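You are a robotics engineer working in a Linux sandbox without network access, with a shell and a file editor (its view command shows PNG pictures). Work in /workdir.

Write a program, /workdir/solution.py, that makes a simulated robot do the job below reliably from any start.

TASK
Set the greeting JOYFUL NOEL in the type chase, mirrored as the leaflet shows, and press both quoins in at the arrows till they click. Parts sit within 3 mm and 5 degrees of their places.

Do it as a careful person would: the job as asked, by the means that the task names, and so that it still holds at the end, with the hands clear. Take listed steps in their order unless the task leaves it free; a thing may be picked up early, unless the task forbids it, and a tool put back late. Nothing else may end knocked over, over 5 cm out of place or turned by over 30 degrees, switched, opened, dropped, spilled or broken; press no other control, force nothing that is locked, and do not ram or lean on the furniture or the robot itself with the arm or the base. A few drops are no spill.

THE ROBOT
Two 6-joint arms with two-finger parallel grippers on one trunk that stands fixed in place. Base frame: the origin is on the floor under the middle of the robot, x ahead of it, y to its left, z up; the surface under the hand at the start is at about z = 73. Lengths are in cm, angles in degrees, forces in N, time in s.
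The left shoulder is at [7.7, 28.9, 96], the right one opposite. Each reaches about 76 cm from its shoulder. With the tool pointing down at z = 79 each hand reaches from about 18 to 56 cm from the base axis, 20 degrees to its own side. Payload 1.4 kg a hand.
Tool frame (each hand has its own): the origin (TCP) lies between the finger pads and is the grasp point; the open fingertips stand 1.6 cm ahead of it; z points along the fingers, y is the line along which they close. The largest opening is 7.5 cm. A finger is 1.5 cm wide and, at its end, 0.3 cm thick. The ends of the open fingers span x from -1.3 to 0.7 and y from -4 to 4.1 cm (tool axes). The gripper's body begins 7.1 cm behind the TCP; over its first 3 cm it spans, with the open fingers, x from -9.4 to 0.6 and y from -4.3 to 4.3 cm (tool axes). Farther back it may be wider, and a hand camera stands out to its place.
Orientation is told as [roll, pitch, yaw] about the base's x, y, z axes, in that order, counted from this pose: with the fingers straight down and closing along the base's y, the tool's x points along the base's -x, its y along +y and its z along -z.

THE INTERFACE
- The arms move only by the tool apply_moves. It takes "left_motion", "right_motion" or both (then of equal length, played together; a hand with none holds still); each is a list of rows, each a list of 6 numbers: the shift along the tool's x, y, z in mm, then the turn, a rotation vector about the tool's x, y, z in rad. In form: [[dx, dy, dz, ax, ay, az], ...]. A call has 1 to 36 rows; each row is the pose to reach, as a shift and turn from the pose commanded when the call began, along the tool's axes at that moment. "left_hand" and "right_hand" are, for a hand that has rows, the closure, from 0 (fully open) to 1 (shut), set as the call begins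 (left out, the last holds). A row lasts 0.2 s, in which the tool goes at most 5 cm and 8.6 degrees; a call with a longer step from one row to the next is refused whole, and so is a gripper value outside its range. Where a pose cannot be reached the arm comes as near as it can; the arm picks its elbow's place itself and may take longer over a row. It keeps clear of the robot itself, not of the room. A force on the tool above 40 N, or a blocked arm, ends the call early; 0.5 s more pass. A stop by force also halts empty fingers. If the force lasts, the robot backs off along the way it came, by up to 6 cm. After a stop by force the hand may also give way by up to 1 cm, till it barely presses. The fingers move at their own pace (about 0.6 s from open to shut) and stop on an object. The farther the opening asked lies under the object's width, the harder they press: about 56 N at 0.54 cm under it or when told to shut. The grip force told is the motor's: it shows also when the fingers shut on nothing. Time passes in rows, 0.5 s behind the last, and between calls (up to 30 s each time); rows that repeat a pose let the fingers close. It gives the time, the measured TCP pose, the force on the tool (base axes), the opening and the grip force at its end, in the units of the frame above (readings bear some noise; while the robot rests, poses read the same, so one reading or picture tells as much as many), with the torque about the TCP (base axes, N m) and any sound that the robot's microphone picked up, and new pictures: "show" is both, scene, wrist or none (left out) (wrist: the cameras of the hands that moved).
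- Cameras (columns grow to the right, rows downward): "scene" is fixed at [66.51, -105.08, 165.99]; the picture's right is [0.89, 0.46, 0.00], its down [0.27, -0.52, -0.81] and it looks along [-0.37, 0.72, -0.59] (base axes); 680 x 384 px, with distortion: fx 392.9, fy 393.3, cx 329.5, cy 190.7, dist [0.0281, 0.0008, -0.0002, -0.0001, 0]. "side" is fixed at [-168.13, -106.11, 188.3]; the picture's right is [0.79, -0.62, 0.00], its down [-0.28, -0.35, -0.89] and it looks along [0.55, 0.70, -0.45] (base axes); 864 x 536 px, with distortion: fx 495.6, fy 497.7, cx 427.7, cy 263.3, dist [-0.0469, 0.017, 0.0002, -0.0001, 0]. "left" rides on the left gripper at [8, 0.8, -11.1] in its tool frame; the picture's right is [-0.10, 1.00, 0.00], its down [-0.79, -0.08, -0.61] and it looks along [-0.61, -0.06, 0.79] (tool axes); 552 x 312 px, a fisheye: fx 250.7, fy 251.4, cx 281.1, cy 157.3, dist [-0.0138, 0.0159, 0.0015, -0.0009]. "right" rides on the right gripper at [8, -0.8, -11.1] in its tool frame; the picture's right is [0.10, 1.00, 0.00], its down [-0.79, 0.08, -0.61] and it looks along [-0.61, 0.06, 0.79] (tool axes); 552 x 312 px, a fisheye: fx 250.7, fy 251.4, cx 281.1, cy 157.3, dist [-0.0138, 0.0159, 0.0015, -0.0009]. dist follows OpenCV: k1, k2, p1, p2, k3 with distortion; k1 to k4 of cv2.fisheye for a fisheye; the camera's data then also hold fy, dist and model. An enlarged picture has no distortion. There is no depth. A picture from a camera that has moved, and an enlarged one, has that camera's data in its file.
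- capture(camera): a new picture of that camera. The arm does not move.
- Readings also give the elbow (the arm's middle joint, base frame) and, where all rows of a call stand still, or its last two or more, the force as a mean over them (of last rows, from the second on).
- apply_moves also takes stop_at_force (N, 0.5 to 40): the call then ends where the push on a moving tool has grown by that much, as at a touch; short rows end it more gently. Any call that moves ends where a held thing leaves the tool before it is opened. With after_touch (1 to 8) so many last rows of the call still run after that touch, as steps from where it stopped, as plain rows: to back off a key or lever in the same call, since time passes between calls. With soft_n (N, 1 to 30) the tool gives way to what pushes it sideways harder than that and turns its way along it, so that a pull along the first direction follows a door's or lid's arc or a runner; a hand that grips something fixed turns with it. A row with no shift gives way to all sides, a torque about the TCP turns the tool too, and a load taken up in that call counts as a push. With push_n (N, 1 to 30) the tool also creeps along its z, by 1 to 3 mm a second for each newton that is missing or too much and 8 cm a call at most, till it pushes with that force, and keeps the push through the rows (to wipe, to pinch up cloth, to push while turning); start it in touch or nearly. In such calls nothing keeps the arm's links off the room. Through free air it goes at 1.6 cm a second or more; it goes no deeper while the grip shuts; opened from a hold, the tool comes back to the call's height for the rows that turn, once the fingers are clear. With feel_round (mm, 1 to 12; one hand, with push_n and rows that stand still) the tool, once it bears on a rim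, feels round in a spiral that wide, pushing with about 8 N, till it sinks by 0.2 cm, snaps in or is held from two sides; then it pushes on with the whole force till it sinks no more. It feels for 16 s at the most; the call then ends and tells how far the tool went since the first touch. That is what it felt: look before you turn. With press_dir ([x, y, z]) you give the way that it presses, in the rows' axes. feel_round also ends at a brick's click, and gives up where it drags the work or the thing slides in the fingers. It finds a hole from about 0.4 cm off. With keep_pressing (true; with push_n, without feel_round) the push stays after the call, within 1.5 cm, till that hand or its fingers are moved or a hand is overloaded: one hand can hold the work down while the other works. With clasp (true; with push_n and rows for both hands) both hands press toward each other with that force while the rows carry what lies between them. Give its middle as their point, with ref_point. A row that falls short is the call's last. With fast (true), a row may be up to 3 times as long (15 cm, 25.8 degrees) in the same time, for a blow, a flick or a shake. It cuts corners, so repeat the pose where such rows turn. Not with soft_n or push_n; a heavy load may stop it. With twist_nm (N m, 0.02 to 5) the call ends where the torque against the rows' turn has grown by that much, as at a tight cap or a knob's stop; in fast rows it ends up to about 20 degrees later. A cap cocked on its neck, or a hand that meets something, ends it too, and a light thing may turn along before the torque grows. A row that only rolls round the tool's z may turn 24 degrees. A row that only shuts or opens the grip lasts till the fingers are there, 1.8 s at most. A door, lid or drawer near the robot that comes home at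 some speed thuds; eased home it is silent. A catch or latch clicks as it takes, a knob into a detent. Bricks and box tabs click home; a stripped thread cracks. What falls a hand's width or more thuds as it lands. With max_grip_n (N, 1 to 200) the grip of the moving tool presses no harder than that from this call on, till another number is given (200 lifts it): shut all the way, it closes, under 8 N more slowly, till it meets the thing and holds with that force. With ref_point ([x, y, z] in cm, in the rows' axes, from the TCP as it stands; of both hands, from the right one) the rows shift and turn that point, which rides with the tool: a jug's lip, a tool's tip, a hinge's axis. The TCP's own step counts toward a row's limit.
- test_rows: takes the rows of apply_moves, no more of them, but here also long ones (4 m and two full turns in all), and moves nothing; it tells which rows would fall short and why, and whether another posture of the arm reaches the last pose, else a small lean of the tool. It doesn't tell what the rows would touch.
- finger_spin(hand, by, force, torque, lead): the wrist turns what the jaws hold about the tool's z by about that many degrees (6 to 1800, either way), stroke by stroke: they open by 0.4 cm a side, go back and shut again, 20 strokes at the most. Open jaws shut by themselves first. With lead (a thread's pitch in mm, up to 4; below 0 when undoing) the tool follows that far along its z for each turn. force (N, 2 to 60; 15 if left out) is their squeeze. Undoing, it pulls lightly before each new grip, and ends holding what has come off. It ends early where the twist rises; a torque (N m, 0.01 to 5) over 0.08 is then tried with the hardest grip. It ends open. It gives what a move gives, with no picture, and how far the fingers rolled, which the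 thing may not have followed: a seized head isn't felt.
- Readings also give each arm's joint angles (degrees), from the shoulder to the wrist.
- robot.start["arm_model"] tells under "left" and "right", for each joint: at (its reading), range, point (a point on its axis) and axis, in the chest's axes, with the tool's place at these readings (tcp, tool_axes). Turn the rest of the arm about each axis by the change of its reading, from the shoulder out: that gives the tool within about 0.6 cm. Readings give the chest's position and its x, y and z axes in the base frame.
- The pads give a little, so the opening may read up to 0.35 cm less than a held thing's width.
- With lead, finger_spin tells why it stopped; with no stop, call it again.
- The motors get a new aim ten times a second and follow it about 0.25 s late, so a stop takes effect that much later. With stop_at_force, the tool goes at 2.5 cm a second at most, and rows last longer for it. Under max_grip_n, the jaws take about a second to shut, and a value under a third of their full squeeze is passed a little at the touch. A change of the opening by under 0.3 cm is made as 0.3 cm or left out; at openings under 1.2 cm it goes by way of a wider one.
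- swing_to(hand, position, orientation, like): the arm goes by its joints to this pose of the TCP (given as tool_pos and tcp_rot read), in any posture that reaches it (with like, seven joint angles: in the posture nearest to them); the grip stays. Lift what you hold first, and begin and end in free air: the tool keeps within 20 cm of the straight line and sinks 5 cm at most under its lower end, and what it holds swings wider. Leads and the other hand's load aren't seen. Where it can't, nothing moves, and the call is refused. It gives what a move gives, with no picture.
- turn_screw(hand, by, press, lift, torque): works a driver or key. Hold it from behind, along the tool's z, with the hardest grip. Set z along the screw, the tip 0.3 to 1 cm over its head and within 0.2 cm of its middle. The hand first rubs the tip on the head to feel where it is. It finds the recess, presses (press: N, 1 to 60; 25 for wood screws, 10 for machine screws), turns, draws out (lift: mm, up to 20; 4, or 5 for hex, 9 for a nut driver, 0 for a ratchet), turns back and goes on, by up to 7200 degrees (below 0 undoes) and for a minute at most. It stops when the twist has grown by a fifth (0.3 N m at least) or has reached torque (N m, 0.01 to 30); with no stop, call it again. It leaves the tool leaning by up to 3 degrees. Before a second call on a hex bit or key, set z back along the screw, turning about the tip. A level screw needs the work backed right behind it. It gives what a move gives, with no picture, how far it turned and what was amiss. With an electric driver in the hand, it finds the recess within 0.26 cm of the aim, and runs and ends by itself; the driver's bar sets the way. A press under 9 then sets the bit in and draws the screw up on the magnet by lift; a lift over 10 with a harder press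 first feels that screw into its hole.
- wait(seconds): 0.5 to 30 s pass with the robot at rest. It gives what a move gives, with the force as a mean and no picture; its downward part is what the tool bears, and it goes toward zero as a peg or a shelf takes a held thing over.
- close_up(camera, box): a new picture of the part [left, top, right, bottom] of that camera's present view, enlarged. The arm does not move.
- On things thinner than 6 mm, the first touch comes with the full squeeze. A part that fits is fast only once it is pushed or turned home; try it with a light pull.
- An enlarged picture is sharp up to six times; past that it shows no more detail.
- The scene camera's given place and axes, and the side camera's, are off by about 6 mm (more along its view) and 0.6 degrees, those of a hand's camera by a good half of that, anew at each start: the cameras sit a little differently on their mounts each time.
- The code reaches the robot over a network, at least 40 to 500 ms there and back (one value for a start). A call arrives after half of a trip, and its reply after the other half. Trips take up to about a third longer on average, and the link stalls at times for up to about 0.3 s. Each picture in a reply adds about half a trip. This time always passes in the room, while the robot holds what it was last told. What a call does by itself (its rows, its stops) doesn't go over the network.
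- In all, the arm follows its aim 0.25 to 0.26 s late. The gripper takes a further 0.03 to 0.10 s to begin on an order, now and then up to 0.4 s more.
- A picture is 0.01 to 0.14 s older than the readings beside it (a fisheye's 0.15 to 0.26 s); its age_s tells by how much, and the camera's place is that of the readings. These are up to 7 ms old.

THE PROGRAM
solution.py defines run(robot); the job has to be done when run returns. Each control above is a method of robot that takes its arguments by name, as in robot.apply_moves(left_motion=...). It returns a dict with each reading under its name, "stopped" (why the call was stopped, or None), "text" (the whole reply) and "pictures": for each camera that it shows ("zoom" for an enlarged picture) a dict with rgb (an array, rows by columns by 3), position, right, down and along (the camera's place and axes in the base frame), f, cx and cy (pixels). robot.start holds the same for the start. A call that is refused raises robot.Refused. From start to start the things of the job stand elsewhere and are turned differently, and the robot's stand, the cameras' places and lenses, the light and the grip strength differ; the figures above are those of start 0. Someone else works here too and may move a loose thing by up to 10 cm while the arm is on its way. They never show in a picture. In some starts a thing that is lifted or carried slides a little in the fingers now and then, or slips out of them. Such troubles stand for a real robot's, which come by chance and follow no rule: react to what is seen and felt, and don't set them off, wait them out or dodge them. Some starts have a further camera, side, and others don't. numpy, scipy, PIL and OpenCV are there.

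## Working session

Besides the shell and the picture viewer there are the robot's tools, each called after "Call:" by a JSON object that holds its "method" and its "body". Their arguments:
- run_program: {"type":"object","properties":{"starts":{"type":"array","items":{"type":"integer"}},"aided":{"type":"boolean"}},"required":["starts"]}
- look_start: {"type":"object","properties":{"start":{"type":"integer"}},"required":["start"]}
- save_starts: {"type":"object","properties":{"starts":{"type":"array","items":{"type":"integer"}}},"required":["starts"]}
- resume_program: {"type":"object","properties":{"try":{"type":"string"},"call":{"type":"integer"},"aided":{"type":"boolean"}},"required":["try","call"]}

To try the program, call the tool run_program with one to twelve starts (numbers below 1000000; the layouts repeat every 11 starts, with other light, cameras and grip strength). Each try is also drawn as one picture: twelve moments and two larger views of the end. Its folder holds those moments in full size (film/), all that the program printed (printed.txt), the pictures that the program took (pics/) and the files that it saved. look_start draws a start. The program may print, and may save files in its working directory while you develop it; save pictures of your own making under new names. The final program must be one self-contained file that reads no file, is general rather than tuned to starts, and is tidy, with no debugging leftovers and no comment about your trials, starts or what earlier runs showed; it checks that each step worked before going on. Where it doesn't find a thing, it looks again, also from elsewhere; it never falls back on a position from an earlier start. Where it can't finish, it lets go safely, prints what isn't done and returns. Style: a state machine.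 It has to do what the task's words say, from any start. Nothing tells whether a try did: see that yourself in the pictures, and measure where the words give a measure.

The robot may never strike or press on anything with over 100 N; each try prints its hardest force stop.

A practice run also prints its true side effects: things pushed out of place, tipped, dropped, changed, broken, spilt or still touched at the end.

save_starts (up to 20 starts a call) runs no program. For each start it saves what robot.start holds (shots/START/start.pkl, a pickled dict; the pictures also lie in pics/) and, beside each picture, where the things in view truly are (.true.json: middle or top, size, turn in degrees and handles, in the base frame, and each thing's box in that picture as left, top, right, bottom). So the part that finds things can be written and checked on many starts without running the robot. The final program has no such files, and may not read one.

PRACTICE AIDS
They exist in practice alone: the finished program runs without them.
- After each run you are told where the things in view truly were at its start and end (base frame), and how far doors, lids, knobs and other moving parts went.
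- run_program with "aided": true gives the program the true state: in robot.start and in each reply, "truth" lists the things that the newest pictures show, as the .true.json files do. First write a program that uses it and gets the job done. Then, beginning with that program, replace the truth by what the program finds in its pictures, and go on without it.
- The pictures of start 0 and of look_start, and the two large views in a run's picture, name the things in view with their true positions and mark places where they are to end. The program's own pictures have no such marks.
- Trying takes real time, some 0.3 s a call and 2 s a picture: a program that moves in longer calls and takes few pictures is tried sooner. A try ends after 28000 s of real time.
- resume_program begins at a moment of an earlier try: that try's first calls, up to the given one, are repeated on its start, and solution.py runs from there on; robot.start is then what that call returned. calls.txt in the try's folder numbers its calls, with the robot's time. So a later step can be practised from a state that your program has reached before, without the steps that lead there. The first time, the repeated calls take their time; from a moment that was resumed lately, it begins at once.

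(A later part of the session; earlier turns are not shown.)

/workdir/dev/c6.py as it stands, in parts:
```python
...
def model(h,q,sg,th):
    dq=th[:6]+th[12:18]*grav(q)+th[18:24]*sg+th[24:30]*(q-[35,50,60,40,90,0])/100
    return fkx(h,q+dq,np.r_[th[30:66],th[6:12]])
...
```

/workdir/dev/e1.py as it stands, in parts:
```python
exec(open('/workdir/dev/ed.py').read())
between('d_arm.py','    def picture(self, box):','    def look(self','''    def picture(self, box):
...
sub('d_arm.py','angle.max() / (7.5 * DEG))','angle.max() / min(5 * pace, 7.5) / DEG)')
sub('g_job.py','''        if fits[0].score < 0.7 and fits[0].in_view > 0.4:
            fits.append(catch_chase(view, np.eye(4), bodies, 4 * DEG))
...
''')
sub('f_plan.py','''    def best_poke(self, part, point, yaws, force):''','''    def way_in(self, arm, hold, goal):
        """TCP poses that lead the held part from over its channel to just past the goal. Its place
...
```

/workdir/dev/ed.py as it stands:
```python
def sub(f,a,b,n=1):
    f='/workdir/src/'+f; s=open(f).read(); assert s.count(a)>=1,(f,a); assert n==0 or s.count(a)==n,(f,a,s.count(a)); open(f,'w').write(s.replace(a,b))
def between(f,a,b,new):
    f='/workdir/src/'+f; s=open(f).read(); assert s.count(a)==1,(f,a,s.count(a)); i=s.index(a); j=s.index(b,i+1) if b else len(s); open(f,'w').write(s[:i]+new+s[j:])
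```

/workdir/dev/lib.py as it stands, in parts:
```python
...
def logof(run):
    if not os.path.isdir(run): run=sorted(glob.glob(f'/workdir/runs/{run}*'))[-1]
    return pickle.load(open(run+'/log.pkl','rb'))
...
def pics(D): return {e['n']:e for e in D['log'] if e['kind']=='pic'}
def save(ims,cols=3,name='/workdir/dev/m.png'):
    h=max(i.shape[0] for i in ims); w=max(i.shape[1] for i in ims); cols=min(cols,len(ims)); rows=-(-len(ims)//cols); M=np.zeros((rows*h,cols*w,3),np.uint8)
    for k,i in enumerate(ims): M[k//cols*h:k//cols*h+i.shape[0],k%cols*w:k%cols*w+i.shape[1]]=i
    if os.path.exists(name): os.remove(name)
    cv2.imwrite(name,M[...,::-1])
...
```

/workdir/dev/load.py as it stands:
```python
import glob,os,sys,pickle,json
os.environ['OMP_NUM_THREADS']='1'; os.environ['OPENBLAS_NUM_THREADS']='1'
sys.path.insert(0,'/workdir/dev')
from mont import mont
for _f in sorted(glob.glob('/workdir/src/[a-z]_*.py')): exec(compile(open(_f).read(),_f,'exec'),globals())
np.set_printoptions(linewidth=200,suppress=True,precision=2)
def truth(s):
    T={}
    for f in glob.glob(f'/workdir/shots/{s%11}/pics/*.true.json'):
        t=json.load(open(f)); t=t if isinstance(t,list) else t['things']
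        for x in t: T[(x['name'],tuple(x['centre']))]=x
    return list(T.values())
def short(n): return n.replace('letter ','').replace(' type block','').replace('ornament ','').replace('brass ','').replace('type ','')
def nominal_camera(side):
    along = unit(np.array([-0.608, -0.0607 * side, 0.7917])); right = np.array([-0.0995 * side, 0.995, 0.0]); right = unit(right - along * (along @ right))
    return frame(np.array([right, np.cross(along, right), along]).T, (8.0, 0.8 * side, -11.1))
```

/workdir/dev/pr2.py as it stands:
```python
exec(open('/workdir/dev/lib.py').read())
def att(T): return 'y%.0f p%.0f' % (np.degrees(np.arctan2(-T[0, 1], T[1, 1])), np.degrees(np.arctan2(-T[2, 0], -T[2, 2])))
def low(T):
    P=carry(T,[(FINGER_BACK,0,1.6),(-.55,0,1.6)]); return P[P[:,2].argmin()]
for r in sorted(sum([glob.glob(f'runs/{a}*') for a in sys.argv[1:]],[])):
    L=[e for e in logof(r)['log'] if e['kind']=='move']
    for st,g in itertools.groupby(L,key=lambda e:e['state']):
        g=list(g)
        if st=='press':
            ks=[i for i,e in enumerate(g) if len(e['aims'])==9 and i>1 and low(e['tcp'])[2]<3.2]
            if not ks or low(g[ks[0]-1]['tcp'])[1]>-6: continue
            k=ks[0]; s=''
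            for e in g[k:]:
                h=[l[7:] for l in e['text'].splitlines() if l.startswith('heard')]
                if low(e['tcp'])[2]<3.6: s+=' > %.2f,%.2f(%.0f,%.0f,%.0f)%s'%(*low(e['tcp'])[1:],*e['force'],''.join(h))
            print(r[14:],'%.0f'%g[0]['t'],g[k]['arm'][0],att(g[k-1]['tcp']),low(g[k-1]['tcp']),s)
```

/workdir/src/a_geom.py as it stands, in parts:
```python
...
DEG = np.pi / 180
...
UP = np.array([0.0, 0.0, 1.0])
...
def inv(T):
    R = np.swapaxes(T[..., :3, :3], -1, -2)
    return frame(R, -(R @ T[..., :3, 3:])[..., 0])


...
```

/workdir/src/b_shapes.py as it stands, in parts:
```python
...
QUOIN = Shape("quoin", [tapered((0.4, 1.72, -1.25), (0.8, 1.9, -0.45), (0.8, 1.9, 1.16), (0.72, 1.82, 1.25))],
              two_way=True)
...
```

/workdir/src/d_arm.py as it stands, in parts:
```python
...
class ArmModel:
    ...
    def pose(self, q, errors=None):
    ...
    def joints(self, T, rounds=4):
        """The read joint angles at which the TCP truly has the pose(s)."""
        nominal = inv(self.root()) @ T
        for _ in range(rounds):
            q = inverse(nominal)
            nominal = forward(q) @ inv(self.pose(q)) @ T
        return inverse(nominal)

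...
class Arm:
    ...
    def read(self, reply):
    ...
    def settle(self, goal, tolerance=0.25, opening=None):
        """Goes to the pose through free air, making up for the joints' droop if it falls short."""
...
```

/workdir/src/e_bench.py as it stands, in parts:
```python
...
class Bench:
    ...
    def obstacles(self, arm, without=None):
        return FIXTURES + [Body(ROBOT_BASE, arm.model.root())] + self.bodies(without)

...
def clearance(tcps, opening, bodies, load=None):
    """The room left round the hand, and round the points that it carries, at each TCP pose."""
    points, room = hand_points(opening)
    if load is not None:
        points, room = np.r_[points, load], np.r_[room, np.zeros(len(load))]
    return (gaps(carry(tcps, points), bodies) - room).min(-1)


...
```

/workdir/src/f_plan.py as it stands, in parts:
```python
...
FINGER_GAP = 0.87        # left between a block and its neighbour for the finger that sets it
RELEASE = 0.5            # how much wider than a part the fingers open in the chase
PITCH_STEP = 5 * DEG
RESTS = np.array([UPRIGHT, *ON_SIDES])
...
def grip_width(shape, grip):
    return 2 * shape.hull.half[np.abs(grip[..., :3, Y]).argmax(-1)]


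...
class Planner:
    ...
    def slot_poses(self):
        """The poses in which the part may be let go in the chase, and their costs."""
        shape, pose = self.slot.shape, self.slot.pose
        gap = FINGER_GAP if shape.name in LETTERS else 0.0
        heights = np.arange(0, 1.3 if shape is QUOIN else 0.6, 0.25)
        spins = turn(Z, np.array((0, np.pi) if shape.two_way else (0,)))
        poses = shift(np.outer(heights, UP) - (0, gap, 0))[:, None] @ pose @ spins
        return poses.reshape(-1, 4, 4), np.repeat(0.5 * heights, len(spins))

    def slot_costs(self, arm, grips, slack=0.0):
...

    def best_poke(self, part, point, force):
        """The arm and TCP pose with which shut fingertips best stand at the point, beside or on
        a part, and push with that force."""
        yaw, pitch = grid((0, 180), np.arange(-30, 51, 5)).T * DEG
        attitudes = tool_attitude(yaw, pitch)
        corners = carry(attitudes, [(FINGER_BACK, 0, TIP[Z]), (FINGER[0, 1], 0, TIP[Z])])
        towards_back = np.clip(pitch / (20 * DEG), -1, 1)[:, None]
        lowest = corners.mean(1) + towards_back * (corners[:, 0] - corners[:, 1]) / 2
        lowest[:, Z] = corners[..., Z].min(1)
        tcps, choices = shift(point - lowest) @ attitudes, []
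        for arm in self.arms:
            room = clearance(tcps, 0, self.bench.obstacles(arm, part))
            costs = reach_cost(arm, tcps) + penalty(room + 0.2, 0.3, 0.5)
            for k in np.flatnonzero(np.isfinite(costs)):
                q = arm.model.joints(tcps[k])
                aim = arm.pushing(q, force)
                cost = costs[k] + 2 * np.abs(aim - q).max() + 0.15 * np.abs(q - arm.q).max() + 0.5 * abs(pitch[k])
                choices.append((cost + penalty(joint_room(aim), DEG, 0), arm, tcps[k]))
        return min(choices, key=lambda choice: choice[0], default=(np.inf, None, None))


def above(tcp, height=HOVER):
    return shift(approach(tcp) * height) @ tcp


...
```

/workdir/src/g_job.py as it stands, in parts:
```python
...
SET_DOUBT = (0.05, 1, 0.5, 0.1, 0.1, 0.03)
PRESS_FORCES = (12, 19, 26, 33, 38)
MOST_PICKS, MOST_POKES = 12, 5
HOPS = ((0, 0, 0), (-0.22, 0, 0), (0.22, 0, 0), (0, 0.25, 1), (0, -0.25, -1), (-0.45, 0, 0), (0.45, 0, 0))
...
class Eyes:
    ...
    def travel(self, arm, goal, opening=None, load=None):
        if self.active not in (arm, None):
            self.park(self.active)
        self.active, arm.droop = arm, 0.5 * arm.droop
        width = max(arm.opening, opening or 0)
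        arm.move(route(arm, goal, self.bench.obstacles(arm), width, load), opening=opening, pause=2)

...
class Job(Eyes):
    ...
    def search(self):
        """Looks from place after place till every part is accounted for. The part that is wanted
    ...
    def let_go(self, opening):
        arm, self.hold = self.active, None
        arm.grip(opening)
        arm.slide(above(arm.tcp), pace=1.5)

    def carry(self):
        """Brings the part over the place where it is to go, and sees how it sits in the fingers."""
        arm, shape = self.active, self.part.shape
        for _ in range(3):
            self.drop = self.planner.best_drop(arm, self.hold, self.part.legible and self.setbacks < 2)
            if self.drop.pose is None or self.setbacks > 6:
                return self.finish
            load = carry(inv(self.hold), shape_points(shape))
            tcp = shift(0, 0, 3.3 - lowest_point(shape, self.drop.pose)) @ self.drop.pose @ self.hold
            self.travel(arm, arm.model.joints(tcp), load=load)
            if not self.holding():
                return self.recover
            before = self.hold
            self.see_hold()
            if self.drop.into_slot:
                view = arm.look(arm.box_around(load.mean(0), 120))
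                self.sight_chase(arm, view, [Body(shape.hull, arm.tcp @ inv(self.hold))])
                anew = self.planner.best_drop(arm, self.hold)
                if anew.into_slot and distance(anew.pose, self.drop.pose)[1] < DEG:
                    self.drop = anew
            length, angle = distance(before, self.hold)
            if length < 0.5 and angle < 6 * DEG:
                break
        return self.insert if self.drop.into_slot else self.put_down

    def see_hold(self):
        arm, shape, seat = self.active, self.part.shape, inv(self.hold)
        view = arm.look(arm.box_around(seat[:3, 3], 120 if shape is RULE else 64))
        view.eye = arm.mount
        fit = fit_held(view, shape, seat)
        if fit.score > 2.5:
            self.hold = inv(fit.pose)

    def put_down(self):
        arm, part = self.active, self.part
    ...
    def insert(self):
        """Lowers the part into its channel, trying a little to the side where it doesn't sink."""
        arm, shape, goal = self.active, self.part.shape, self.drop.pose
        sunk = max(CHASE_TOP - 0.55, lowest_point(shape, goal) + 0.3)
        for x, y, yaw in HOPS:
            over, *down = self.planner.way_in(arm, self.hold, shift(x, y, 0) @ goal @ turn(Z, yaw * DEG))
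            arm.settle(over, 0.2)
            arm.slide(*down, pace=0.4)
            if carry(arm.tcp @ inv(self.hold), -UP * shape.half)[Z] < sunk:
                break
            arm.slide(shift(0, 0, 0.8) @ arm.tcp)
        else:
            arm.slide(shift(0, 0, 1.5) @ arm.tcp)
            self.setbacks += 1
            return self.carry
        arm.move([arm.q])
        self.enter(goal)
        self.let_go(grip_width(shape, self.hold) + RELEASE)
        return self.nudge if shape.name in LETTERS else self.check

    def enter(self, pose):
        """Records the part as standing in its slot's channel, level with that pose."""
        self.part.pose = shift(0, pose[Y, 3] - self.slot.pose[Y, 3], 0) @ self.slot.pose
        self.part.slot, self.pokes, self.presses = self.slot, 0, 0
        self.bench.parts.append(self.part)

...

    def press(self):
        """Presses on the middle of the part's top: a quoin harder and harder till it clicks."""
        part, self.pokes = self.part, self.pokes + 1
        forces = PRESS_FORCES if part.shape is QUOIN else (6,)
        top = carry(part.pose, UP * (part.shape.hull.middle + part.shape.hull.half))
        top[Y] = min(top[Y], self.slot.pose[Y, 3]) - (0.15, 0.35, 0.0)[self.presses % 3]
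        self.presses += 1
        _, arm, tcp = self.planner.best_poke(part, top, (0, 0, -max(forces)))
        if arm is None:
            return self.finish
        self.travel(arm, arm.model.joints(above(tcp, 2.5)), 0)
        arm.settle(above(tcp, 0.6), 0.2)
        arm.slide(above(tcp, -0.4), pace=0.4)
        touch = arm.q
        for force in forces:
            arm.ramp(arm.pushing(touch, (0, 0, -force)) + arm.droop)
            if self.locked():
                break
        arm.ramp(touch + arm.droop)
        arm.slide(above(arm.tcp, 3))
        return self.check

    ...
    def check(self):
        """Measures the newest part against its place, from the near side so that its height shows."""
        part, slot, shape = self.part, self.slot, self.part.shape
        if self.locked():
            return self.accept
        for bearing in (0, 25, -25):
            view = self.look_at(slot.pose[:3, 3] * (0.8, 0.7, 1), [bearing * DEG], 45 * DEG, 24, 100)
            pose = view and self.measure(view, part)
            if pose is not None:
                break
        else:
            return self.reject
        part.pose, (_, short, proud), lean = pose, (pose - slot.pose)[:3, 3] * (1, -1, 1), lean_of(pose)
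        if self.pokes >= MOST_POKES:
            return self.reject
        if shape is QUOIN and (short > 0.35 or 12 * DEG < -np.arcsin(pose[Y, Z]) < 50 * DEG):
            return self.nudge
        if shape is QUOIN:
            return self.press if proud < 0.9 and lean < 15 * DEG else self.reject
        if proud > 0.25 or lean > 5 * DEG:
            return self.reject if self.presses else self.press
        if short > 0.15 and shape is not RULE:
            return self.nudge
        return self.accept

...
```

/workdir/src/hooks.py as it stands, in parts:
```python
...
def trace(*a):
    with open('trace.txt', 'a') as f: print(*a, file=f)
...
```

```bash
cd /workdir; sed -i "s/ks=\[i for i,e in enumerate(g) if len(e\['aims'\])==9 and i>1 and low(e\['tcp'\])\[2\]<3.2\]/ks=[i for i,e in enumerate(g) if (len(e['aims'])==9 or e['force'][2]>7) and i>1 and low(e['tcp'])[2]<3.4]/" dev/pr2.py; python dev/pr2.py 025 026 028 | sed 's/([-0-9]*,\([-0-9]*\),/(\1,/g' | cut -c1-150
```

```text
12 655 r y-0 p25 [ 3.67 -7.93  3.22]  > -7.94,2.85(0,12) > -7.98,2.57(-0,19)snap > -7.78,3.16(2,0)
12 1164 r y-30 p10 [-3.85 -7.5   3.2 ]  > -7.27,2.87(-0,12) > -7.21,2.76(1,19) > -7.24,2.52(0,25) > -7.34,1.87(-0,29) > -7.28,1.77(0,34) > -7.04,3.19(
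12 1188 r y0 p10 [-4.05 -7.84  3.23]  > -7.82,2.97(-1,12) > -7.85,2.77(-1,19)snap > -7.71,3.17(-0,1)
13 841 r y30 p25 [ 3.64 -7.71  3.2 ]  > -7.73,2.83(-1,11) > -7.66,2.55(0,19) > -7.72,2.21(1,25) > -7.84,1.56(0,30) > -7.87,1.45(0,35) > -7.41,3.08(2,5
13 860 r y-0 p26 [ 3.94 -7.67  3.15]  > -7.78,2.82(0,13) > -7.74,2.59(-2,19) > -7.93,2.24(-0,25)snap > -7.70,3.00(-3,1)
13 1328 r y-0 p10 [-3.93 -7.68  3.18]  > -7.76,2.95(0,13) > -7.80,2.76(0,18)snap > -7.78,3.03(-1,2)
15 519 r y-0 p26 [ 3.89 -7.69  3.12]  > -7.40,2.59(0,12) > -7.57,2.22(-1,17)snap > -7.64,2.99(1,1)
15 1034 r y-30 p5 [-3.94 -7.44  3.05]  > -7.22,2.64(0,11) > -7.18,2.43(1,17) > -7.16,2.16(0,24) > -7.31,1.74(0,28) > -7.36,1.30(1,32) > -7.18,2.98(2,6
15 1055 r y-30 p5 [-4.01 -7.55  3.08]  > -7.37,2.73(1,12) > -7.32,2.42(0,17) > -7.34,2.24(0,23) > -7.33,1.78(0,29) > -7.48,1.31(1,33) > -7.20,3.01(-2,
15 1076 r y-30 p5 [-3.96 -7.64  3.07]  > -7.49,2.68(2,12) > -7.42,2.40(-2,18) > -7.32,2.22(-1,24) > -7.50,1.61(1,28) > -7.57,1.30(2,33) > -7.15,2.99(-
15 1097 r y-30 p5 [-4.13 -7.59  3.13]  > -7.27,2.73(1,10) > -7.29,2.42(-1,17) > -7.26,2.24(0,23) > -7.51,1.91(2,30) > -7.48,1.32(-0,32) > -7.31,2.97(0
15 1118 r y-30 p5 [-4.03 -7.48  3.12]  > -7.39,2.68(-2,11) > -7.27,2.42(0,17) > -7.23,2.18(1,24) > -7.31,1.85(2,29) > -7.43,1.31(0,32) > -7.16,2.94(-0
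15 1177 r y-30 p5 [-4.11 -7.44  3.07]  > -7.19,2.68(1,11) > -7.16,2.40(2,18) > -7.24,2.20(-0,23) > -7.31,1.68(1,30) > -7.33,1.28(2,32) > -7.14,2.94(-1
15 1199 r y-30 p5 [-4.07 -7.67  3.11]  > -7.46,2.69(-0,12) > -7.47,2.43(-2,18)snap > -7.44,3.04(0,2)
16 720 r y-0 p20 [ 3.74 -7.84  3.14]  > -7.68,2.78(0,13) > -7.67,2.47(-0,18)snap > -7.63,3.08(-1,0)
16 1204 r y0 p5 [-4.07 -7.78  3.17]  > -7.70,2.86(-0,12) > -7.74,2.69(1,18)snap > -7.58,3.14(1,0)
17 686 r y0 p30 [ 3.76 -7.74  3.16]  > -7.63,2.83(2,12) > -7.83,2.49(1,19)snap > -7.67,3.03(-4,1)
17 1347 r y0 p15 [-3.77 -7.89  3.24]  > -7.94,2.98(1,12) > -7.96,2.75(1,17)snap > -7.73,3.12(-3,1)
18 626 l y-0 p36 [ 3.92 -8.04  3.22]  > -8.30,2.68(-1,13) > -8.22,2.25(1,18)snap > -8.15,3.06(4,1)
18 1034 l y-0 p20 [-3.61 -7.94  3.24]  > -8.09,2.85(0,11) > -7.95,2.55(-1,17)snap > -7.92,3.09(3,2)
19 578 r y-0 p35 [ 3.78 -7.71  3.07]  > -7.66,2.51(1,11) > -7.76,2.11(1,18)snap > -7.66,2.89(-5,-0)
19 1062 r y-0 p20 [-3.57 -7.74  3.11]  > -7.80,2.75(-3,12) > -7.87,2.44(-1,17)snap > -7.73,3.00(1,1)
20 651 r y-0 p31 [ 3.93 -7.66  3.09]  > -7.78,2.85(0,13) > -7.91,2.60(-0,19)snap > -7.76,3.01(0,0)
20 1145 r y0 p15 [-3.68 -7.81  3.1 ]  > -7.93,2.98(0,11) > -8.01,2.77(0,18)snap > -7.90,3.11(-3,-0)
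22 590 r y0 p20 [ 3.82 -7.77  3.1 ]  > -7.77,2.75(0,12) > -7.78,2.53(0,20)snap > -7.67,3.02(1,2)
22 1198 r y-0 p5 [-4.05 -7.93  3.09]  > -7.94,2.86(1,14) > -7.95,2.68(1,18)snap > -7.85,3.00(-1,2)
23 608 r y-0 p25 [ 3.84 -7.72  3.14]  > -7.69,2.83(2,11) > -7.88,2.47(0,20)snap > -7.81,3.01(-2,1)
23 1061 r y0 p10 [-3.96 -7.62  3.13]  > -7.60,2.91(1,11) > -7.63,2.68(-0,18)snap > -7.64,3.13(-3,1)
1101 570 r y-0 p25 [ 3.9  -7.93  3.11]  > -7.94,2.77(1,11) > -8.03,2.44(0,18)snap > -7.89,2.97(-2,1)
1101 1050 r y-0 p10 [-3.9  -7.77  3.17]  > -7.72,2.90(-0,12) > -7.82,2.71(1,17)snap > -7.70,3.19(3,-1)
2203 619 r y0 p36 [ 3.89 -7.57  3.22]  > -7.34,2.86(1,12) > -7.33,2.51(0,19) > -7.53,2.09(0,25) > -7.61,1.59(1,32) > -7.19,3.29(2,-0)
2203 638 r y-0 p31 [ 4.01 -8.06  3.21]  > -8.16,2.90(-2,13) > -8.24,2.67(-1,19)snap > -8.25,3.05(-3,0)
2203 1138 r y-0 p20 [-3.7  -7.79  3.22]  > -7.91,3.07(2,13) > -7.91,2.83(1,19)snap > -7.88,3.14(2,2)
3305 564 r y0 p20 [ 3.87 -7.71  3.1 ]  > -7.49,2.71(-3,12) > -7.57,2.45(-0,19)snap > -7.41,3.17(1,1)
3305 982 r y-0 p5 [-4.14 -7.64  3.11]  > -7.65,2.89(2,13) > -7.58,2.63(-0,18)snap > -7.55,3.03(-2,2)
4407 701 l y-0 p35 [ 3.77 -8.12  3.14]  > -8.21,2.59(-1,12) > -8.15,2.22(-0,18)snap > -7.91,3.01(3,1)
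4407 1287 l y0 p20 [-3.53 -7.6   3.02]  > -7.69,2.62(-0,12) > -7.76,2.38(1,18)snap > -7.93,3.06(-4,1)
5509 718 r y0 p30 [ 3.88 -7.56  3.15]  > -7.78,2.91(0,14) > -7.93,2.67(0,21)snap > -7.82,3.11(3,-0)
5509 1229 r y-0 p15 [-3.68 -7.75  3.16]  > -7.80,3.01(-2,13) > -7.90,2.85(2,20)snap > -7.64,3.05(-1,2)
6600 636 r y-0 p20 [ 3.78 -7.61  3.17]  > -7.61,2.83(-1,12) > -7.80,2.57(-0,19)snap > -7.65,3.02(-2,1)
6600 1256 r y0 p5 [-4.13 -7.83  3.14]  > -7.91,2.94(0,14) > -7.92,2.72(-0,19)snap > -8.00,3.12(2,1)
7702 1079 r y0 p26 [ 3.9  -7.43  3.27]  > -7.48,2.84(-1,11) > -7.43,2.65(1,18) > -7.59,2.31(-1,24) > -7.68,1.65(2,30) > -7.68,1.54(1,35) > -7.34,3.27(
7702 1104 r y-0 p25 [ 3.72 -8.09  3.2 ]  > -8.24,2.91(1,11) > -8.29,2.65(-0,19)snap > -8.17,3.03(-3,1)
7702 1606 r y0 p10 [-3.88 -7.52  3.2 ]  > -7.70,2.97(2,13) > -7.79,2.81(-0,19)snap > -7.78,3.10(-1,1)
8804 694 r y0 p25 [ 3.76 -7.6   3.05]  > -7.49,2.60(0,12) > -7.46,2.29(-0,17) > -7.54,1.78(-0,23)snap > -7.46,3.50(-2,-0)
8804 1195 r y0 p5 [-4.12 -7.79  3.  ]  > -7.87,2.67(1,11) > -7.78,2.39(0,19)snap > -7.77,2.91(-3,0)
```

```bash
cd /workdir; g(){ awk -v a="$2" -v b="$3" '$0~a{p=1} p{print} p&&$0~b{exit}' runs/034_start$1/trace.txt | grep -v "learn\|  way\|  grip\|settle\|nterrupted\|^CHECK\|^CARRY" | cut -c1-${4:-130}; }; for s in 40043 70076 110120 90098; do echo == $s; grep -n "TAKE.*quoin\|INSERT.*quoin\|held.*quoin\|PUT_DOWN.*quoin\|CHECK quoin\|REJECT\|LOST\|INSPECT.*quoin" runs/034_start$s/trace.txt | cut -d: -f2- | cut -c1-110 | head -${N:-19}; done
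```

```text
== 40043
INSPECT t536 #55 quoin(11.27,-16.70,0.80|-124 t90) 0.54
TAKE t545 #56 quoin(11.55,-16.76,0.88|-124 t90) right 3.7 (11.4,-17.0,1.0 y44 p40 r-0) open 7.2 SKEW
   held #58 quoin s10.6 [ 0.13 -0.35 -0.14  1.48 -0.65 -2.38]
INSERT t578 #59 quoin(3.66,-7.81,2.80|90 t0) (3.7,-7.8,3.1 y-93 p-51 r-1) cost 1.2
   CHECK quoin [ 0.    2.19  6.87  3.12 -4.4 ] lean 5.4
   CHECK quoin [ 0.    0.6   7.05  1.06 -3.63] lean 3.8
   CHECK quoin [ 0.    0.61  7.17 -3.95 -4.69] lean 6.1
   CHECK quoin [ 0.    0.01 10.48 -4.94  8.07] lean 9.5
REJECT t678 #63 
INSPECT t678 #63 quoin(3.66,-7.81,2.85|-92 t9) 1.07
LOST t681 #64 quoin(3.66,-7.81,2.85|-92 t9) 0.13
INSPECT t685 #65 quoin(6.11,-8.43,0.58|-87 t34) 0.38
LOST t718 #66 quoin(6.11,-8.43,0.58|-87 t34) 0.13
INSPECT t718 #66 quoin(3.94,-8.02,2.33|-89 t20) 0.76
TAKE t726 #67 quoin(4.11,-7.69,2.35|-89 t21) right 4.1 (4.0,-7.7,2.7 y91 p53 r-10) open 7.2 SKEW
INSPECT t763 #68 quoin(3.79,-7.68,2.27|-89 t20) 0.67
TAKE t768 #69 quoin(3.71,-7.81,1.84|-90 t0) right 3.1 (3.7,-7.6,2.1 y90 p55 r0) open 7.2
   held #71 quoin s12.7 [ 0.38  0.23  0.64 -0.08 -0.83  0.22]
INSERT t792 #72 quoin(3.66,-7.81,1.80|-90 t0) (3.7,-7.6,2.2 y90 p54 r-0) cost 0.8
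== 70076
LOST t320 #44 Y(11.14,-2.61,1.11|53 t0) 0.04
INSPECT t524 #61 quoin(9.73,-28.25,0.51|36 t91) 0.68
TAKE t534 #62 quoin(9.53,-28.60,0.76|36 t90) right 4.1 (9.7,-28.4,0.9 y36 p30 r-0) open 6.0
   held #64 quoin s9.2 [ 0.59  0.14 -0.39  0.07 -0.18 -0.31]
PUT_DOWN t556 #64 quoin(-21.50,-28.00,-0.10|-75 t90) (-21.4,-28.3,-0.3 y-75 p30 r0) cost 2.5
TAKE t565 #64 quoin(-21.47,-28.11,-0.10|-75 t90) right 2.3 (-21.5,-28.0,0.0 y-75 p-35 r-0) open 6.0
   held #66 quoin s8.7 [-0.81  0.13 -0.46 -0.03  0.07  0.04]
INSERT t588 #67 quoin(3.66,-7.81,2.55|90 t0) (3.7,-7.9,2.2 y90 p55 r-0) cost 0.9
   CHECK quoin [ 0.    1.71 10.78 -1.66 -6.07] lean 6.3
REJECT t602 #68 
INSPECT t602 #68 quoin(3.66,-7.64,2.88|-92 t6) 1.10
TAKE t605 #69 quoin(5.25,-7.87,1.60|-90 t37) right 12.9 (5.0,-7.9,1.9 y79 p50 r-17) open 5.0 SKEW
INSPECT t640 #70 quoin(5.25,-7.87,1.60|-90 t37) 0.62
TAKE t645 #71 quoin(4.20,-7.69,1.95|-89 t30) right 4.9 (4.0,-7.7,2.3 y91 p43 r-10) open 7.2 SKEW
   held #73 quoin s-3.7 [-1.11 -0.23  0.45  0.19 -4.91 -0.25]
INSERT t691 #74 quoin(3.66,-7.81,2.30|-90 t0) (3.7,-7.7,2.3 y90 p45 r0) cost 0.8
   CHECK quoin [  0.     0.37   3.39  -0.93 -12.43] lean 12.5
INSPECT t1151 #113 quoin(10.31,-18.32,2.04|-68 t107) 0.12
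LOST t1160 #114 quoin(10.31,-18.32,2.04|-68 t107) 0.04
== 110120
INSPECT t455 #52 quoin(5.91,-22.31,0.75|11 t90) 0.92
TAKE t466 #53 quoin(5.89,-22.65,0.80|10 t90) right 4.4 (6.2,-22.6,0.9 y10 p20 r-1) open 6.0
   held #55 quoin s11.2 [ 0.29  0.17 -0.07  0.36 -0.32 -0.21]
PUT_DOWN t488 #55 quoin(-21.50,-12.00,-0.10|105 t90) (-21.6,-11.7,0.0 y105 p20 r0) cost 2.7
TAKE t498 #55 quoin(-21.58,-12.15,-0.10|105 t90) right 2.3 (-21.5,-12.3,0.0 y105 p-35 r0) open 6.0
   held #57 quoin s9.2 [-0.31  0.24 -0.46  0.1   0.01 -0.02]
INSERT t521 #58 quoin(3.66,-7.81,2.55|90 t0) (3.7,-7.9,2.4 y90 p55 r0) cost 0.8
REJECT t544 #61 
INSPECT t544 #61 quoin(3.66,-7.81,1.80|-90 t0) 0.92
LOST t548 #62 quoin(3.66,-7.81,1.80|-90 t0) 0.04
INSPECT t740 #87 quoin(3.73,-10.22,1.09|-63 t147) 0.36
LOST t752 #88 quoin(3.73,-10.22,1.09|-63 t147) 0.04
INSPECT t926 #113 quoin(3.77,-9.73,1.01|114 t148) 0.35
LOST t939 #114 quoin(3.77,-9.73,1.01|114 t148) 0.04
INSPECT t1020 #126 quoin(7.33,-13.17,0.73|91 t90) 0.71
TAKE t1036 #127 quoin(7.37,-13.52,0.83|91 t90) right 4.9 (7.8,-13.5,0.6 y1 p20 r-0) open 4.7
   held #129 quoin s7.9 [ 1.2   0.29 -0.66 -0.29 -0.1   0.08]
PUT_DOWN t1065 #129 quoin(-21.50,20.00,-0.10|-120 t90) (-21.9,20.3,-0.6 y150 p20 r-0) cost 2.5
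TAKE t1074 #129 quoin(-21.39,19.87,-0.10|-120 t90) right 2.2 (-21.6,19.6,-0.1 y60 p50 r-0) open 6.0
== 90098
INSPECT t552 #55 quoin(11.51,-11.62,0.76|-132 t91) 0.57
TAKE t567 #56 quoin(11.72,-12.13,0.67|-133 t90) right 2.4 (11.5,-12.4,0.7 y47 p50 r-0) open 6.0
   held #58 quoin s12.8 [ 0.65  0.24  0.24 -0.02 -0.57  0.03]
INSERT t606 #59 quoin(3.66,-7.81,1.80|90 t0) (3.6,-7.9,2.2 y-90 p-41 r0) cost 0.4
   CHECK quoin [ 0.   -0.18  0.89  0.49  0.09] lean 0.5
INSPECT t1109 #95 quoin(7.46,-21.59,0.90|118 t90) 0.59
TAKE t1131 #96 quoin(7.45,-21.86,0.73|118 t90) right 3.9 (7.8,-22.5,0.9 y130 p-35 r0) open 6.0 SKEW
   held #98 quoin s-3.6 [-1.13  0.47  1.17  0.   -3.63  0.12]
INSERT t1163 #99 quoin(-3.66,-7.81,3.05|90 t0) (-3.7,-7.9,2.3 y90 p55 r0) cost 1.1
REJECT t1189 #102 
INSPECT t1189 #102 quoin(-3.66,-7.81,1.80|-90 t0) 1.10
LOST t1193 #103 quoin(-3.66,-7.81,1.80|-90 t0) 0.04
INSPECT t1193 #103 quoin(-3.43,-9.43,2.40|-88 t89) 0.97
TAKE t1202 #104 quoin(-3.43,-9.40,2.38|-87 t90) right 2.5 (-3.4,-9.8,2.4 y-87 p-40 r0) open 7.2
   held #106 quoin s12.5 [-0.39  0.15  1.49  0.1   0.44 -0.05]
INSERT t1230 #107 quoin(-3.66,-7.81,1.80|90 t0) (-3.6,-8.1,2.4 y90 p50 r0) cost 0.4
   CHECK quoin [0.   0.75 0.42 1.23 0.15] lean 1.2
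```

```bash
cd /workdir; cat > dev/q1.py <<'E'
import sys,glob,re
rows=[]
for d in sorted(sum([glob.glob(f'/workdir/runs/{a}*') for a in sys.argv[1:]],[])):
    L=open(d+'/trace.txt').read().splitlines()
    for i,l in enumerate(L):
        if l.startswith('INSERT') and 'quoin' in l:
            m=re.search(r'quoin\(([-\d.]+),[-\d.]+,([\d.]+).*\(([-\d.]+),([-\d.]+),([\d.]+) y(-?\d+) p(-?\d+)',l); sl=[]; res='none'
            arm=[x for x in L[:i] if x.startswith('TAKE')][-1].split()[5][0]
            for x in L[i+1:]:
                if x.startswith('   slide'): sl.append(float(x.split()[-1]))
                if x.startswith('   CHECK quoin'): v=[float(t) for t in re.findall(r'-?\d+\.\d*',x)]; res='%.0f/%.0f'%(v[2],v[5]); break
                if x.startswith(('REJECT','CARRY')): break
            rows.append((float(m[2]),int(m[7]),'%s%s p%s tip%.1f in%.2f%s:%s'%(arm,'F' if float(m[1])>0 else 'N',m[7],float(m[5])-float(m[2]),sl[-1]-float(m[2]),'x%d'%len(sl)*(len(sl)>1),res)))
import itertools
for z,g in itertools.groupby(sorted(rows),key=lambda r:r[0]): print(z,' | '.join(r[2] for r in g))
E
python dev/q1.py 025 026 028 034
```

```text
1.8 rF p-41 tip0.4 in0.06:1/0 | rN p-41 tip0.4 in0.10:1/0 | rN p-41 tip0.5 in-0.17:1/0 | rN p-41 tip0.5 in0.17:1/0 | rF p-40 tip0.5 in-0.05:1/5 | rF p-40 tip0.5 in0.06:1/0 | rN p-40 tip0.3 in0.12:1/0 | rN p-40 tip0.4 in0.00:1/0 | rN p-36 tip0.8 in0.09:1/0 | rN p-29 tip0.3 in0.15:1/0 | rN p0 tip-0.1 in0.04:1/0 | rN p10 tip0.8 in0.24x6:2/2 | rN p50 tip0.6 in-0.13:0/1 | rF p54 tip0.4 in0.06:1/4
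2.05 rF p-41 tip0.4 in-0.27:1/0 | rF p-40 tip0.6 in-0.32:1/1
2.3 rF p-50 tip1.0 in-0.49x2:1/2 | rF p-41 tip0.0 in-0.21:1/0 | rN p-41 tip-0.1 in-0.11:1/0 | rN p-41 tip-0.4 in0.16:1/0 | rF p-40 tip0.2 in-0.48:0/0 | rF p-40 tip0.3 in-0.31:1/0 | rF p-40 tip0.3 in-0.55:1/2 | rF p-39 tip0.4 in-0.50x2:1/0 | rN p-36 tip0.1 in-0.37x2:1/0 | rF p-35 tip0.4 in-0.55:1/1 | rF p-30 tip0.1 in0.68x7:none | rF p-30 tip0.1 in0.70x7:none | rF p-29 tip-0.3 in-0.02:0/4 | rF p-29 tip-0.4 in1.23x7:none | rF p-29 tip0.2 in0.69x7:none | rF p-25 tip-0.1 in0.76x7:none | rN p1 tip0.3 in-0.43x2:1/1 | lN p20 tip-0.3 in-0.17x5:1/22 | lN p21 tip-0.4 in-0.04:1/1 | rF p45 tip0.0 in-0.10:3/12 | rN p52 tip0.0 in0.22x2:1/2 | rN p55 tip-0.1 in-0.04:1/1 | rN p55 tip-0.1 in-0.20:1/1 | rN p55 tip0.0 in0.90x7:none | rN p56 tip0.0 in-0.18:1/3 | rN p59 tip0.3 in-0.48:1/22
2.55 rF p-40 tip-0.3 in-0.19:1/1 | rN p-40 tip-0.4 in0.07x2:0/0 | rN p52 tip-0.2 in-0.31:1/1 | rN p52 tip-0.3 in-0.06:1/1 | rF p53 tip-0.1 in-0.21:0/1 | rF p53 tip-0.3 in-0.07x2:1/3 | rN p53 tip-0.2 in-0.26:1/1 | rF p54 tip-0.3 in-0.09:1/3 | rN p54 tip-0.3 in0.03:1/3 | rF p55 tip-0.0 in0.02:1/1 | rF p55 tip-0.1 in-0.35:none | rF p55 tip-0.2 in-0.14:0/1 | rF p55 tip-0.2 in-0.21:-0/33 | rF p55 tip-0.2 in-0.24x2:5/1 | rF p55 tip-0.3 in-0.08:0/0 | rF p55 tip-0.3 in0.22:11/6 | rN p55 tip-0.1 in-0.51:2/1 | rN p55 tip-0.2 in-0.14x2:1/0 | rN p55 tip-0.2 in-0.19:1/1 | rN p55 tip-0.2 in0.21:11/6 | rN p56 tip-0.3 in-0.14x2:1/3 | rF p59 tip0.2 in-0.66:0/1 | rF p60 tip0.5 in-0.29:1/1
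2.8 rF p-51 tip0.3 in-0.18:7/5 | rF p-37 tip-0.4 in-0.46:0/1 | rF p-27 tip-0.7 in0.77x7:none | rF p-27 tip-0.7 in0.81x7:none | rF p-26 tip-0.8 in0.79x7:none | rF p-26 tip-0.8 in0.80x7:none | rF p-25 tip-0.7 in0.76x7:none | rF p58 tip-0.1 in0.70x7:none | rF p60 tip0.0 in-0.76:1/0
3.0 rF p30 tip0.6 in-0.46x2:1/1 | rN p55 tip-0.8 in-0.08:0/1 | rF p59 tip-0.1 in0.50x7:none
3.05 rF p25 tip0.1 in-0.27:0/0 | rF p25 tip0.2 in-0.47:1/2 | lF p49 tip-0.2 in-0.24:0/1 | rN p55 tip-0.8 in-0.24:none
```

```bash
cd /workdir; cat > dev/v2.py <<'E'
exec(open('/workdir/dev/lib.py').read())
ims=[]
for a in sys.argv[1:]:
    r,ns=a.split(':'); P=pics(logof(r))
    for n in ns.split(','):
        im=cv2.imdecode(P[int(n)]['png'],1); im=cv2.resize(np.clip(im*(110/im.mean()),0,255).astype(np.uint8),(340,int(340*im.shape[0]/im.shape[1])),interpolation=cv2.INTER_AREA); cv2.putText(im,r[9:]+' #'+n,(3,14),0,.5,(0,255,255),1); ims.append(im)
save(ims,4)
E
python dev/v2.py 034_start110120:57,58,59,62,87,88,126,127 034_start90098:98,99,100,103; awk '/INSERT t521/,/REJECT/' runs/034_start110120/trace.txt | grep -v "learn" | cut -c1-110;  awk '/INSERT t1163/,/CHECK/' runs/034_start90098/trace.txt | cut -c1-110
```

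```text
INSERT t521 #58 quoin(3.66,-7.81,2.55|90 t0) (3.7,-7.9,2.4 y90 p55 r0) cost 0.8
   way 2 (3.7,-7.9,3.1 y90 p55 r0)
   settle 2 [-0.38 -0.92 -2.21 -0.4   0.01  0.04] droop [ 0.02 -0.1   0.18 -0.2  -0.23 -0.07]
   slide [-0.31  0.02  1.5  -0.12  0.01 -0.13] part z 2.20
   grip 4.30 -> 4.32 0.1
CHECK t530 #58 
   track #59 quoin s0.01 v0.75 [ 2.18  3.82  2.47  4.46  5.58 -2.44]
   track #59 quoin s0.01 v0.95 [ 3.19 -5.26  1.39  5.68  3.49 -1.63]
   track #60 quoin s0.04 v0.90 [-0.06 -1.82  1.52 -6.03 -1.8  -0.78]
   track #60 quoin s0.01 v0.86 [-3.45  1.61  1.21 -5.75 -0.5  -0.09]
   track #61 quoin s0.01 v0.76 [ 2.59 -4.68  0.99 10.65  2.58 -3.19]
   track #61 quoin s0.01 v0.69 [ 5.09  3.29  4.03  1.26  0.75 -0.9 ]
REJECT t544 #61 
INSERT t1163 #99 quoin(-3.66,-7.81,3.05|90 t0) (-3.7,-7.9,2.3 y90 p55 r0) cost 1.1
   way 2 (-3.7,-7.9,2.5 y90 p55 r0)
   settle 3 [-0.51 -0.45 -2.31 -0.27  0.03 -0.16] droop [-0.04 -0.21  0.08 -0.34 -0.28 -0.06]
   slide [ 1.26  0.87  2.59  0.17 -0.52 -0.19] part z 2.81
   grip 4.30 -> 4.29 0.1
CHECK t1173 #99 
```

View /workdir/dev/m.png

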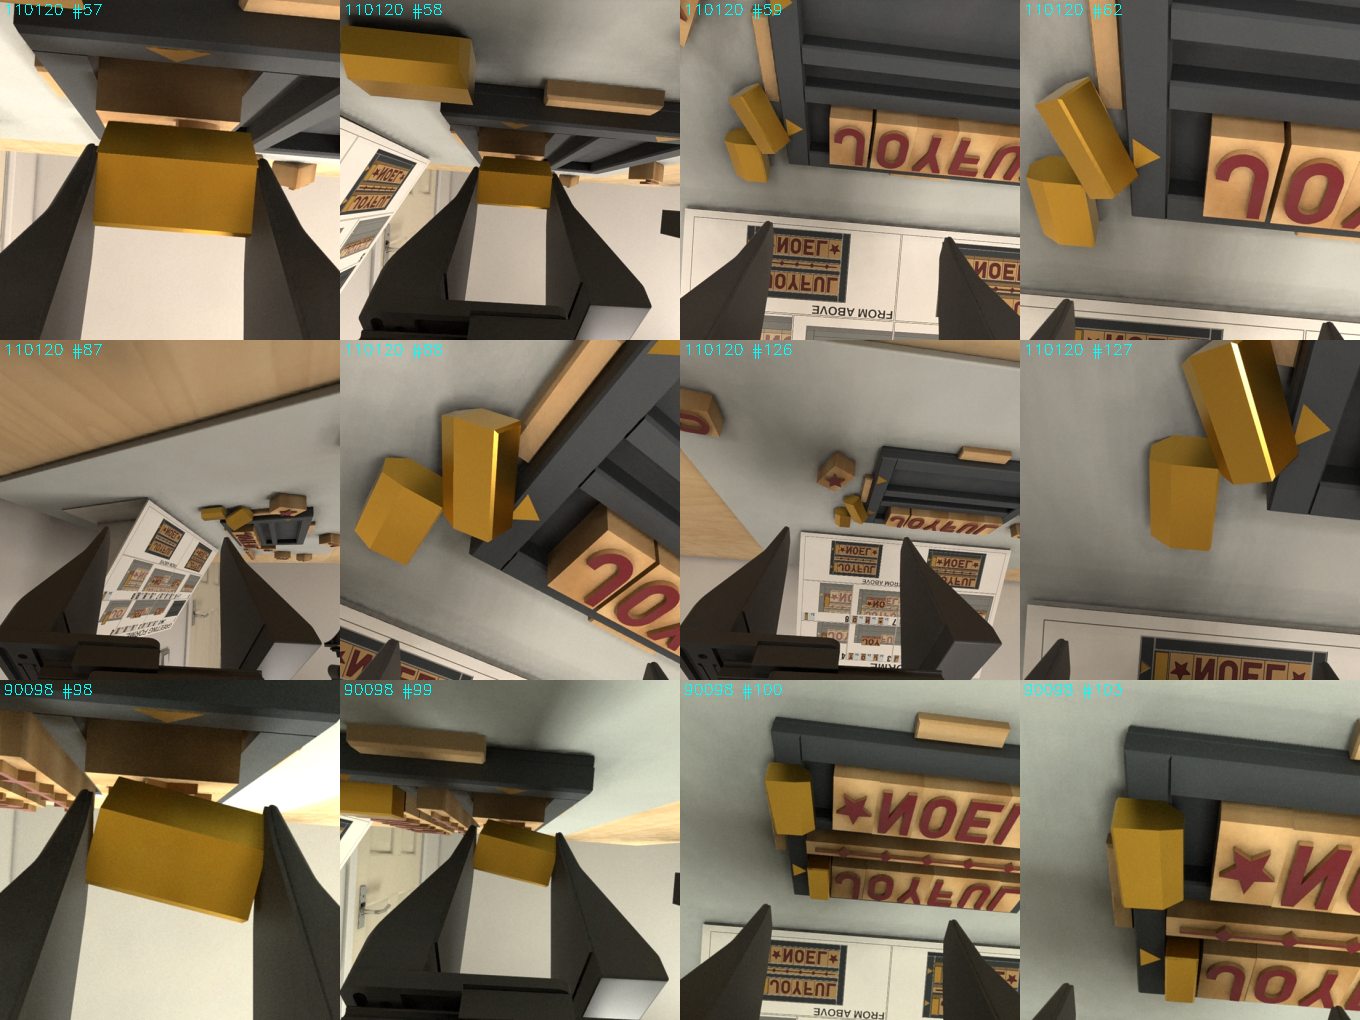

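```bash
cd /workdir
python - <<'E'
import glob,re
S={}
for d in sorted(glob.glob('/workdir/runs/028*')+glob.glob('/workdir/runs/034*')):
    L=open(d+'/trace.txt').read().splitlines()
    for i,l in enumerate(L):
        if l.startswith('   held'):
            w=l.split(); s=float(w[3][1:]); S.setdefault(w[2] if w[2] in('rule','quoin') else 'block',[]).append(s)
            if s<3.5: print(d[19:],w[1],w[2],s,next(x for x in L[i:] if not x.startswith(' ')).split()[0],end=' | ')
import numpy as np
print()
for k,v in S.items(): print(k,len(v),np.percentile(v,[0,2,10,50]).round(1))
E
grep -h "grip 0.00" runs/034*/trace.txt | awk '{printf "%.2f\n", int($4*20+.5)/20}' | sort -n | uniq -c | tr '\n' ';'; grep -B6 "held #98 quoin" runs/034_start90098/trace.txt | grep grip;  grep -B6 "held #73 quoin\|held #126 quoin" runs/034_start70076/trace.txt | grep grip
```

```text
tart2203 #58 J 3.4 INSERT | tart6600 #81 O 1.8 PUT_DOWN | tart6600 #83 O 2.9 PUT_DOWN | tart7702 #115 rule 0.4 INSERT | tart50054 #89 rule 2.6 INSERT | tart70076 #73 quoin -3.7 INSERT | tart70076 #126 quoin 0.7 INSERT | tart90098 #98 quoin -3.6 INSERT | 
block 299 [1.8 4.2 5.3 8.3]
quoin 80 [-3.7 -1.1  6.8 10.1]
rule 27 [0.4 1.5 4.6 8.9]
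      1 1.05;     14 1.10;      1 1.50;      5 2.40;      1 2.45;    128 2.50;      3 3.65;     69 3.70;      5 3.75;      2 3.80;      1 3.90;      1 3.95;      1 4.00;      1 4.35;      1 4.70;      2 6.35;   grip 0.00 -> 3.89 58.9
   grip 0.00 -> 4.00 59.7
   grip 0.00 -> 3.81 59.7
```

```bash
cd /workdir; python - <<'E'
exec(open('/workdir/dev/ed.py').read())
sub('f_plan.py','''RELEASE = 0.5            # how much wider than a part the fingers open in the chase
''','''RELEASE = 0.5            # how much wider than a part the fingers open in the chase, at least
''')
sub('f_plan.py','''        return poses.reshape(-1, 4, 4), np.repeat(0.5 * heights, len(spins))
''','''        costs = 0.5 * heights + 4 * np.maximum(heights - 0.5, 0)
        return poses.reshape(-1, 4, 4), np.repeat(costs, len(spins))
''')
sub('f_plan.py','''    def best_poke(self, part, point, force):
        """The arm and TCP pose with which shut fingertips best stand at the point, beside or on
        a part, and push with that force."""
''','''    def release(self, arm, hold):
        """The opening with which to let go in the chase: wide where there is room, lest a finger
        drag the part up again."""
        openings = grip_width(self.slot.shape, hold) + np.array([1.6, 1.1, RELEASE])
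        room = np.array([clearance(arm.tcp, opening, self.bench.obstacles(arm)) for opening in openings])
        return openings[np.argmax(room > min(room[-1], 0) - 0.02)]

    def best_poke(self, part, point, force, opening=0.0):
        """The arm and TCP pose with which the fingertips best stand at the point, beside or on a
        part, and push with that force."""
''')
sub('f_plan.py','room = clearance(tcps, 0, self.bench.obstacles(arm, part))','room = clearance(tcps, opening, self.bench.obstacles(arm, part))')
sub('g_job.py','PRESS_FORCES = (12, 19, 26, 33, 38)\n','PRESS_FORCES, PRESS_OPENING = (12, 17, 22, 27, 32), 0.7\n')
sub('g_job.py','''            before = self.hold
            self.see_hold()
            if self.drop.into_slot:
''','''            before = self.hold
            if not self.see_hold() and self.drop.into_slot and self.picks < MOST_PICKS / 2:
                self.setbacks += 1
                return self.carry
            if self.drop.into_slot:
''')
sub('g_job.py','''    def see_hold(self):
''','''    def see_hold(self):
        """Measures the hold; false where the part doesn't show square between the fingers."""
''')
sub('g_job.py','''            self.hold = inv(fit.pose)
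''','''            self.hold = inv(fit.pose)
        return fit.score > 2.5
''')
sub('g_job.py','''        self.enter(goal)
        self.let_go(grip_width(shape, self.hold) + RELEASE)
''','''        opening = self.planner.release(arm, self.hold)
        self.enter(goal)
        self.let_go(opening)
''')
between('g_job.py','    def press(self):','        arm.settle(above(tcp, 0.6), 0.2)','''    def press(self):
        """Presses on the middle of the part's top: a quoin harder and harder till it clicks. The
        fingertips stand a little apart, so that the quoin can't tip over on its narrow foot."""
        part, self.pokes = self.part, self.pokes + 1
        forces = PRESS_FORCES if part.shape is QUOIN else (6,)
        top = carry(part.pose, UP * (part.shape.hull.middle + part.shape.hull.half))
        top[Y] = min(top[Y], self.slot.pose[Y, 3]) + (0, -0.25, 0.2)[self.presses % 3]
        self.presses += 1
        _, arm, tcp = self.planner.best_poke(part, top, (0, 0, -max(forces)), PRESS_OPENING)
        if arm is None:
            return self.finish
        self.travel(arm, arm.model.joints(above(tcp, 2.5)), PRESS_OPENING)
''')
sub('g_job.py','''            return self.press if proud < 0.9 and lean < 15 * DEG else self.reject
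''','''            return self.press if proud < (0.4 if self.presses else 0.6) and lean < 15 * DEG else self.reject
''')
E
grep -n "INSERT.*quoin" -A14 runs/034_start50054/trace.txt | head -16 | cut -c1-100; awk '$0~/t *=? *66[0-9]|66[0-9]\.[0-9]|67[0-9]\.[0-9]/' runs/034_start50054/calls.txt | cut -c1-70 | head -20; head -3 runs/034_start50054/calls.txt | cut -c1-100
```

```text
136:INSERT t660 #62 quoin(3.66,-7.81,2.30|90 t0) (3.6,-8.1,2.6 y-90 p-40 r-0) cost 0.5
137-   way 2 (3.6,-8.1,3.6 y-90 p-40 r-0)
138-   settle 3 [-1.51 -0.7  -1.34 -0.38  0.16  0.18] droop [ 0.08 -0.23 -0.1  -0.2  -0.41  0.22]
139-   slide [ 1.55 -0.94  1.99 -0.31 -0.46 -0.05] part z 1.99
140-   grip 4.30 -> 4.32 0.0
141-CHECK t672 #62 
142-   learn #63 r s0.81 v0.36 [-0.35  1.51  0.83 -0.06  0.11  0.14] -> [-0.77  1.04  1.02 -0.06  0.
143-   track #63 quoin s0.79 v0.77 [-0.02  2.39  1.31 -0.05  0.41 -0.07]
144-   CHECK quoin [ 0.    2.39  1.29 -0.05  0.41] lean 0.4
145-PRESS t678 #63 
146-   settle 3 [ 0.09 -1.04 -0.38  0.27  0.11 -0.01] droop [ 0.03 -0.33  0.17 -0.09 -0.19  0.05]
147-   INTERRUPTED stopped in row 8 (right hand): the force on the tool passed its limit at 48 N (th
148-   interrupted: stopped in row 8 (right hand): the force on the tool passed its limit at 48 N (t
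149-RECOVER t693 #63 
150-CHECK t695 #63 
--
296 660.2 s wait
297 660.6 s close_up
298 662.4 s apply_moves
299 663.6 s apply_moves
300 664.9 s apply_moves
301 667.2 s apply_moves
302 668.5 s apply_moves
303 669.9 s apply_moves
304 672.2 s apply_moves
305 676.8 s apply_moves
306 678.1 s wait
307 678.5 s close_up
760 1660.6 s apply_moves
761 1662.0 s wait
762 1662.3 s close_up
763 1664.6 s apply_moves
764 1666.5 s apply_moves
765 1668.3 s apply_moves
766 1670.4 s apply_moves
767 1671.9 s apply_moves
1 1.0 s swing_to
2 3.9 s apply_moves
3 5.0 s swing_to
```

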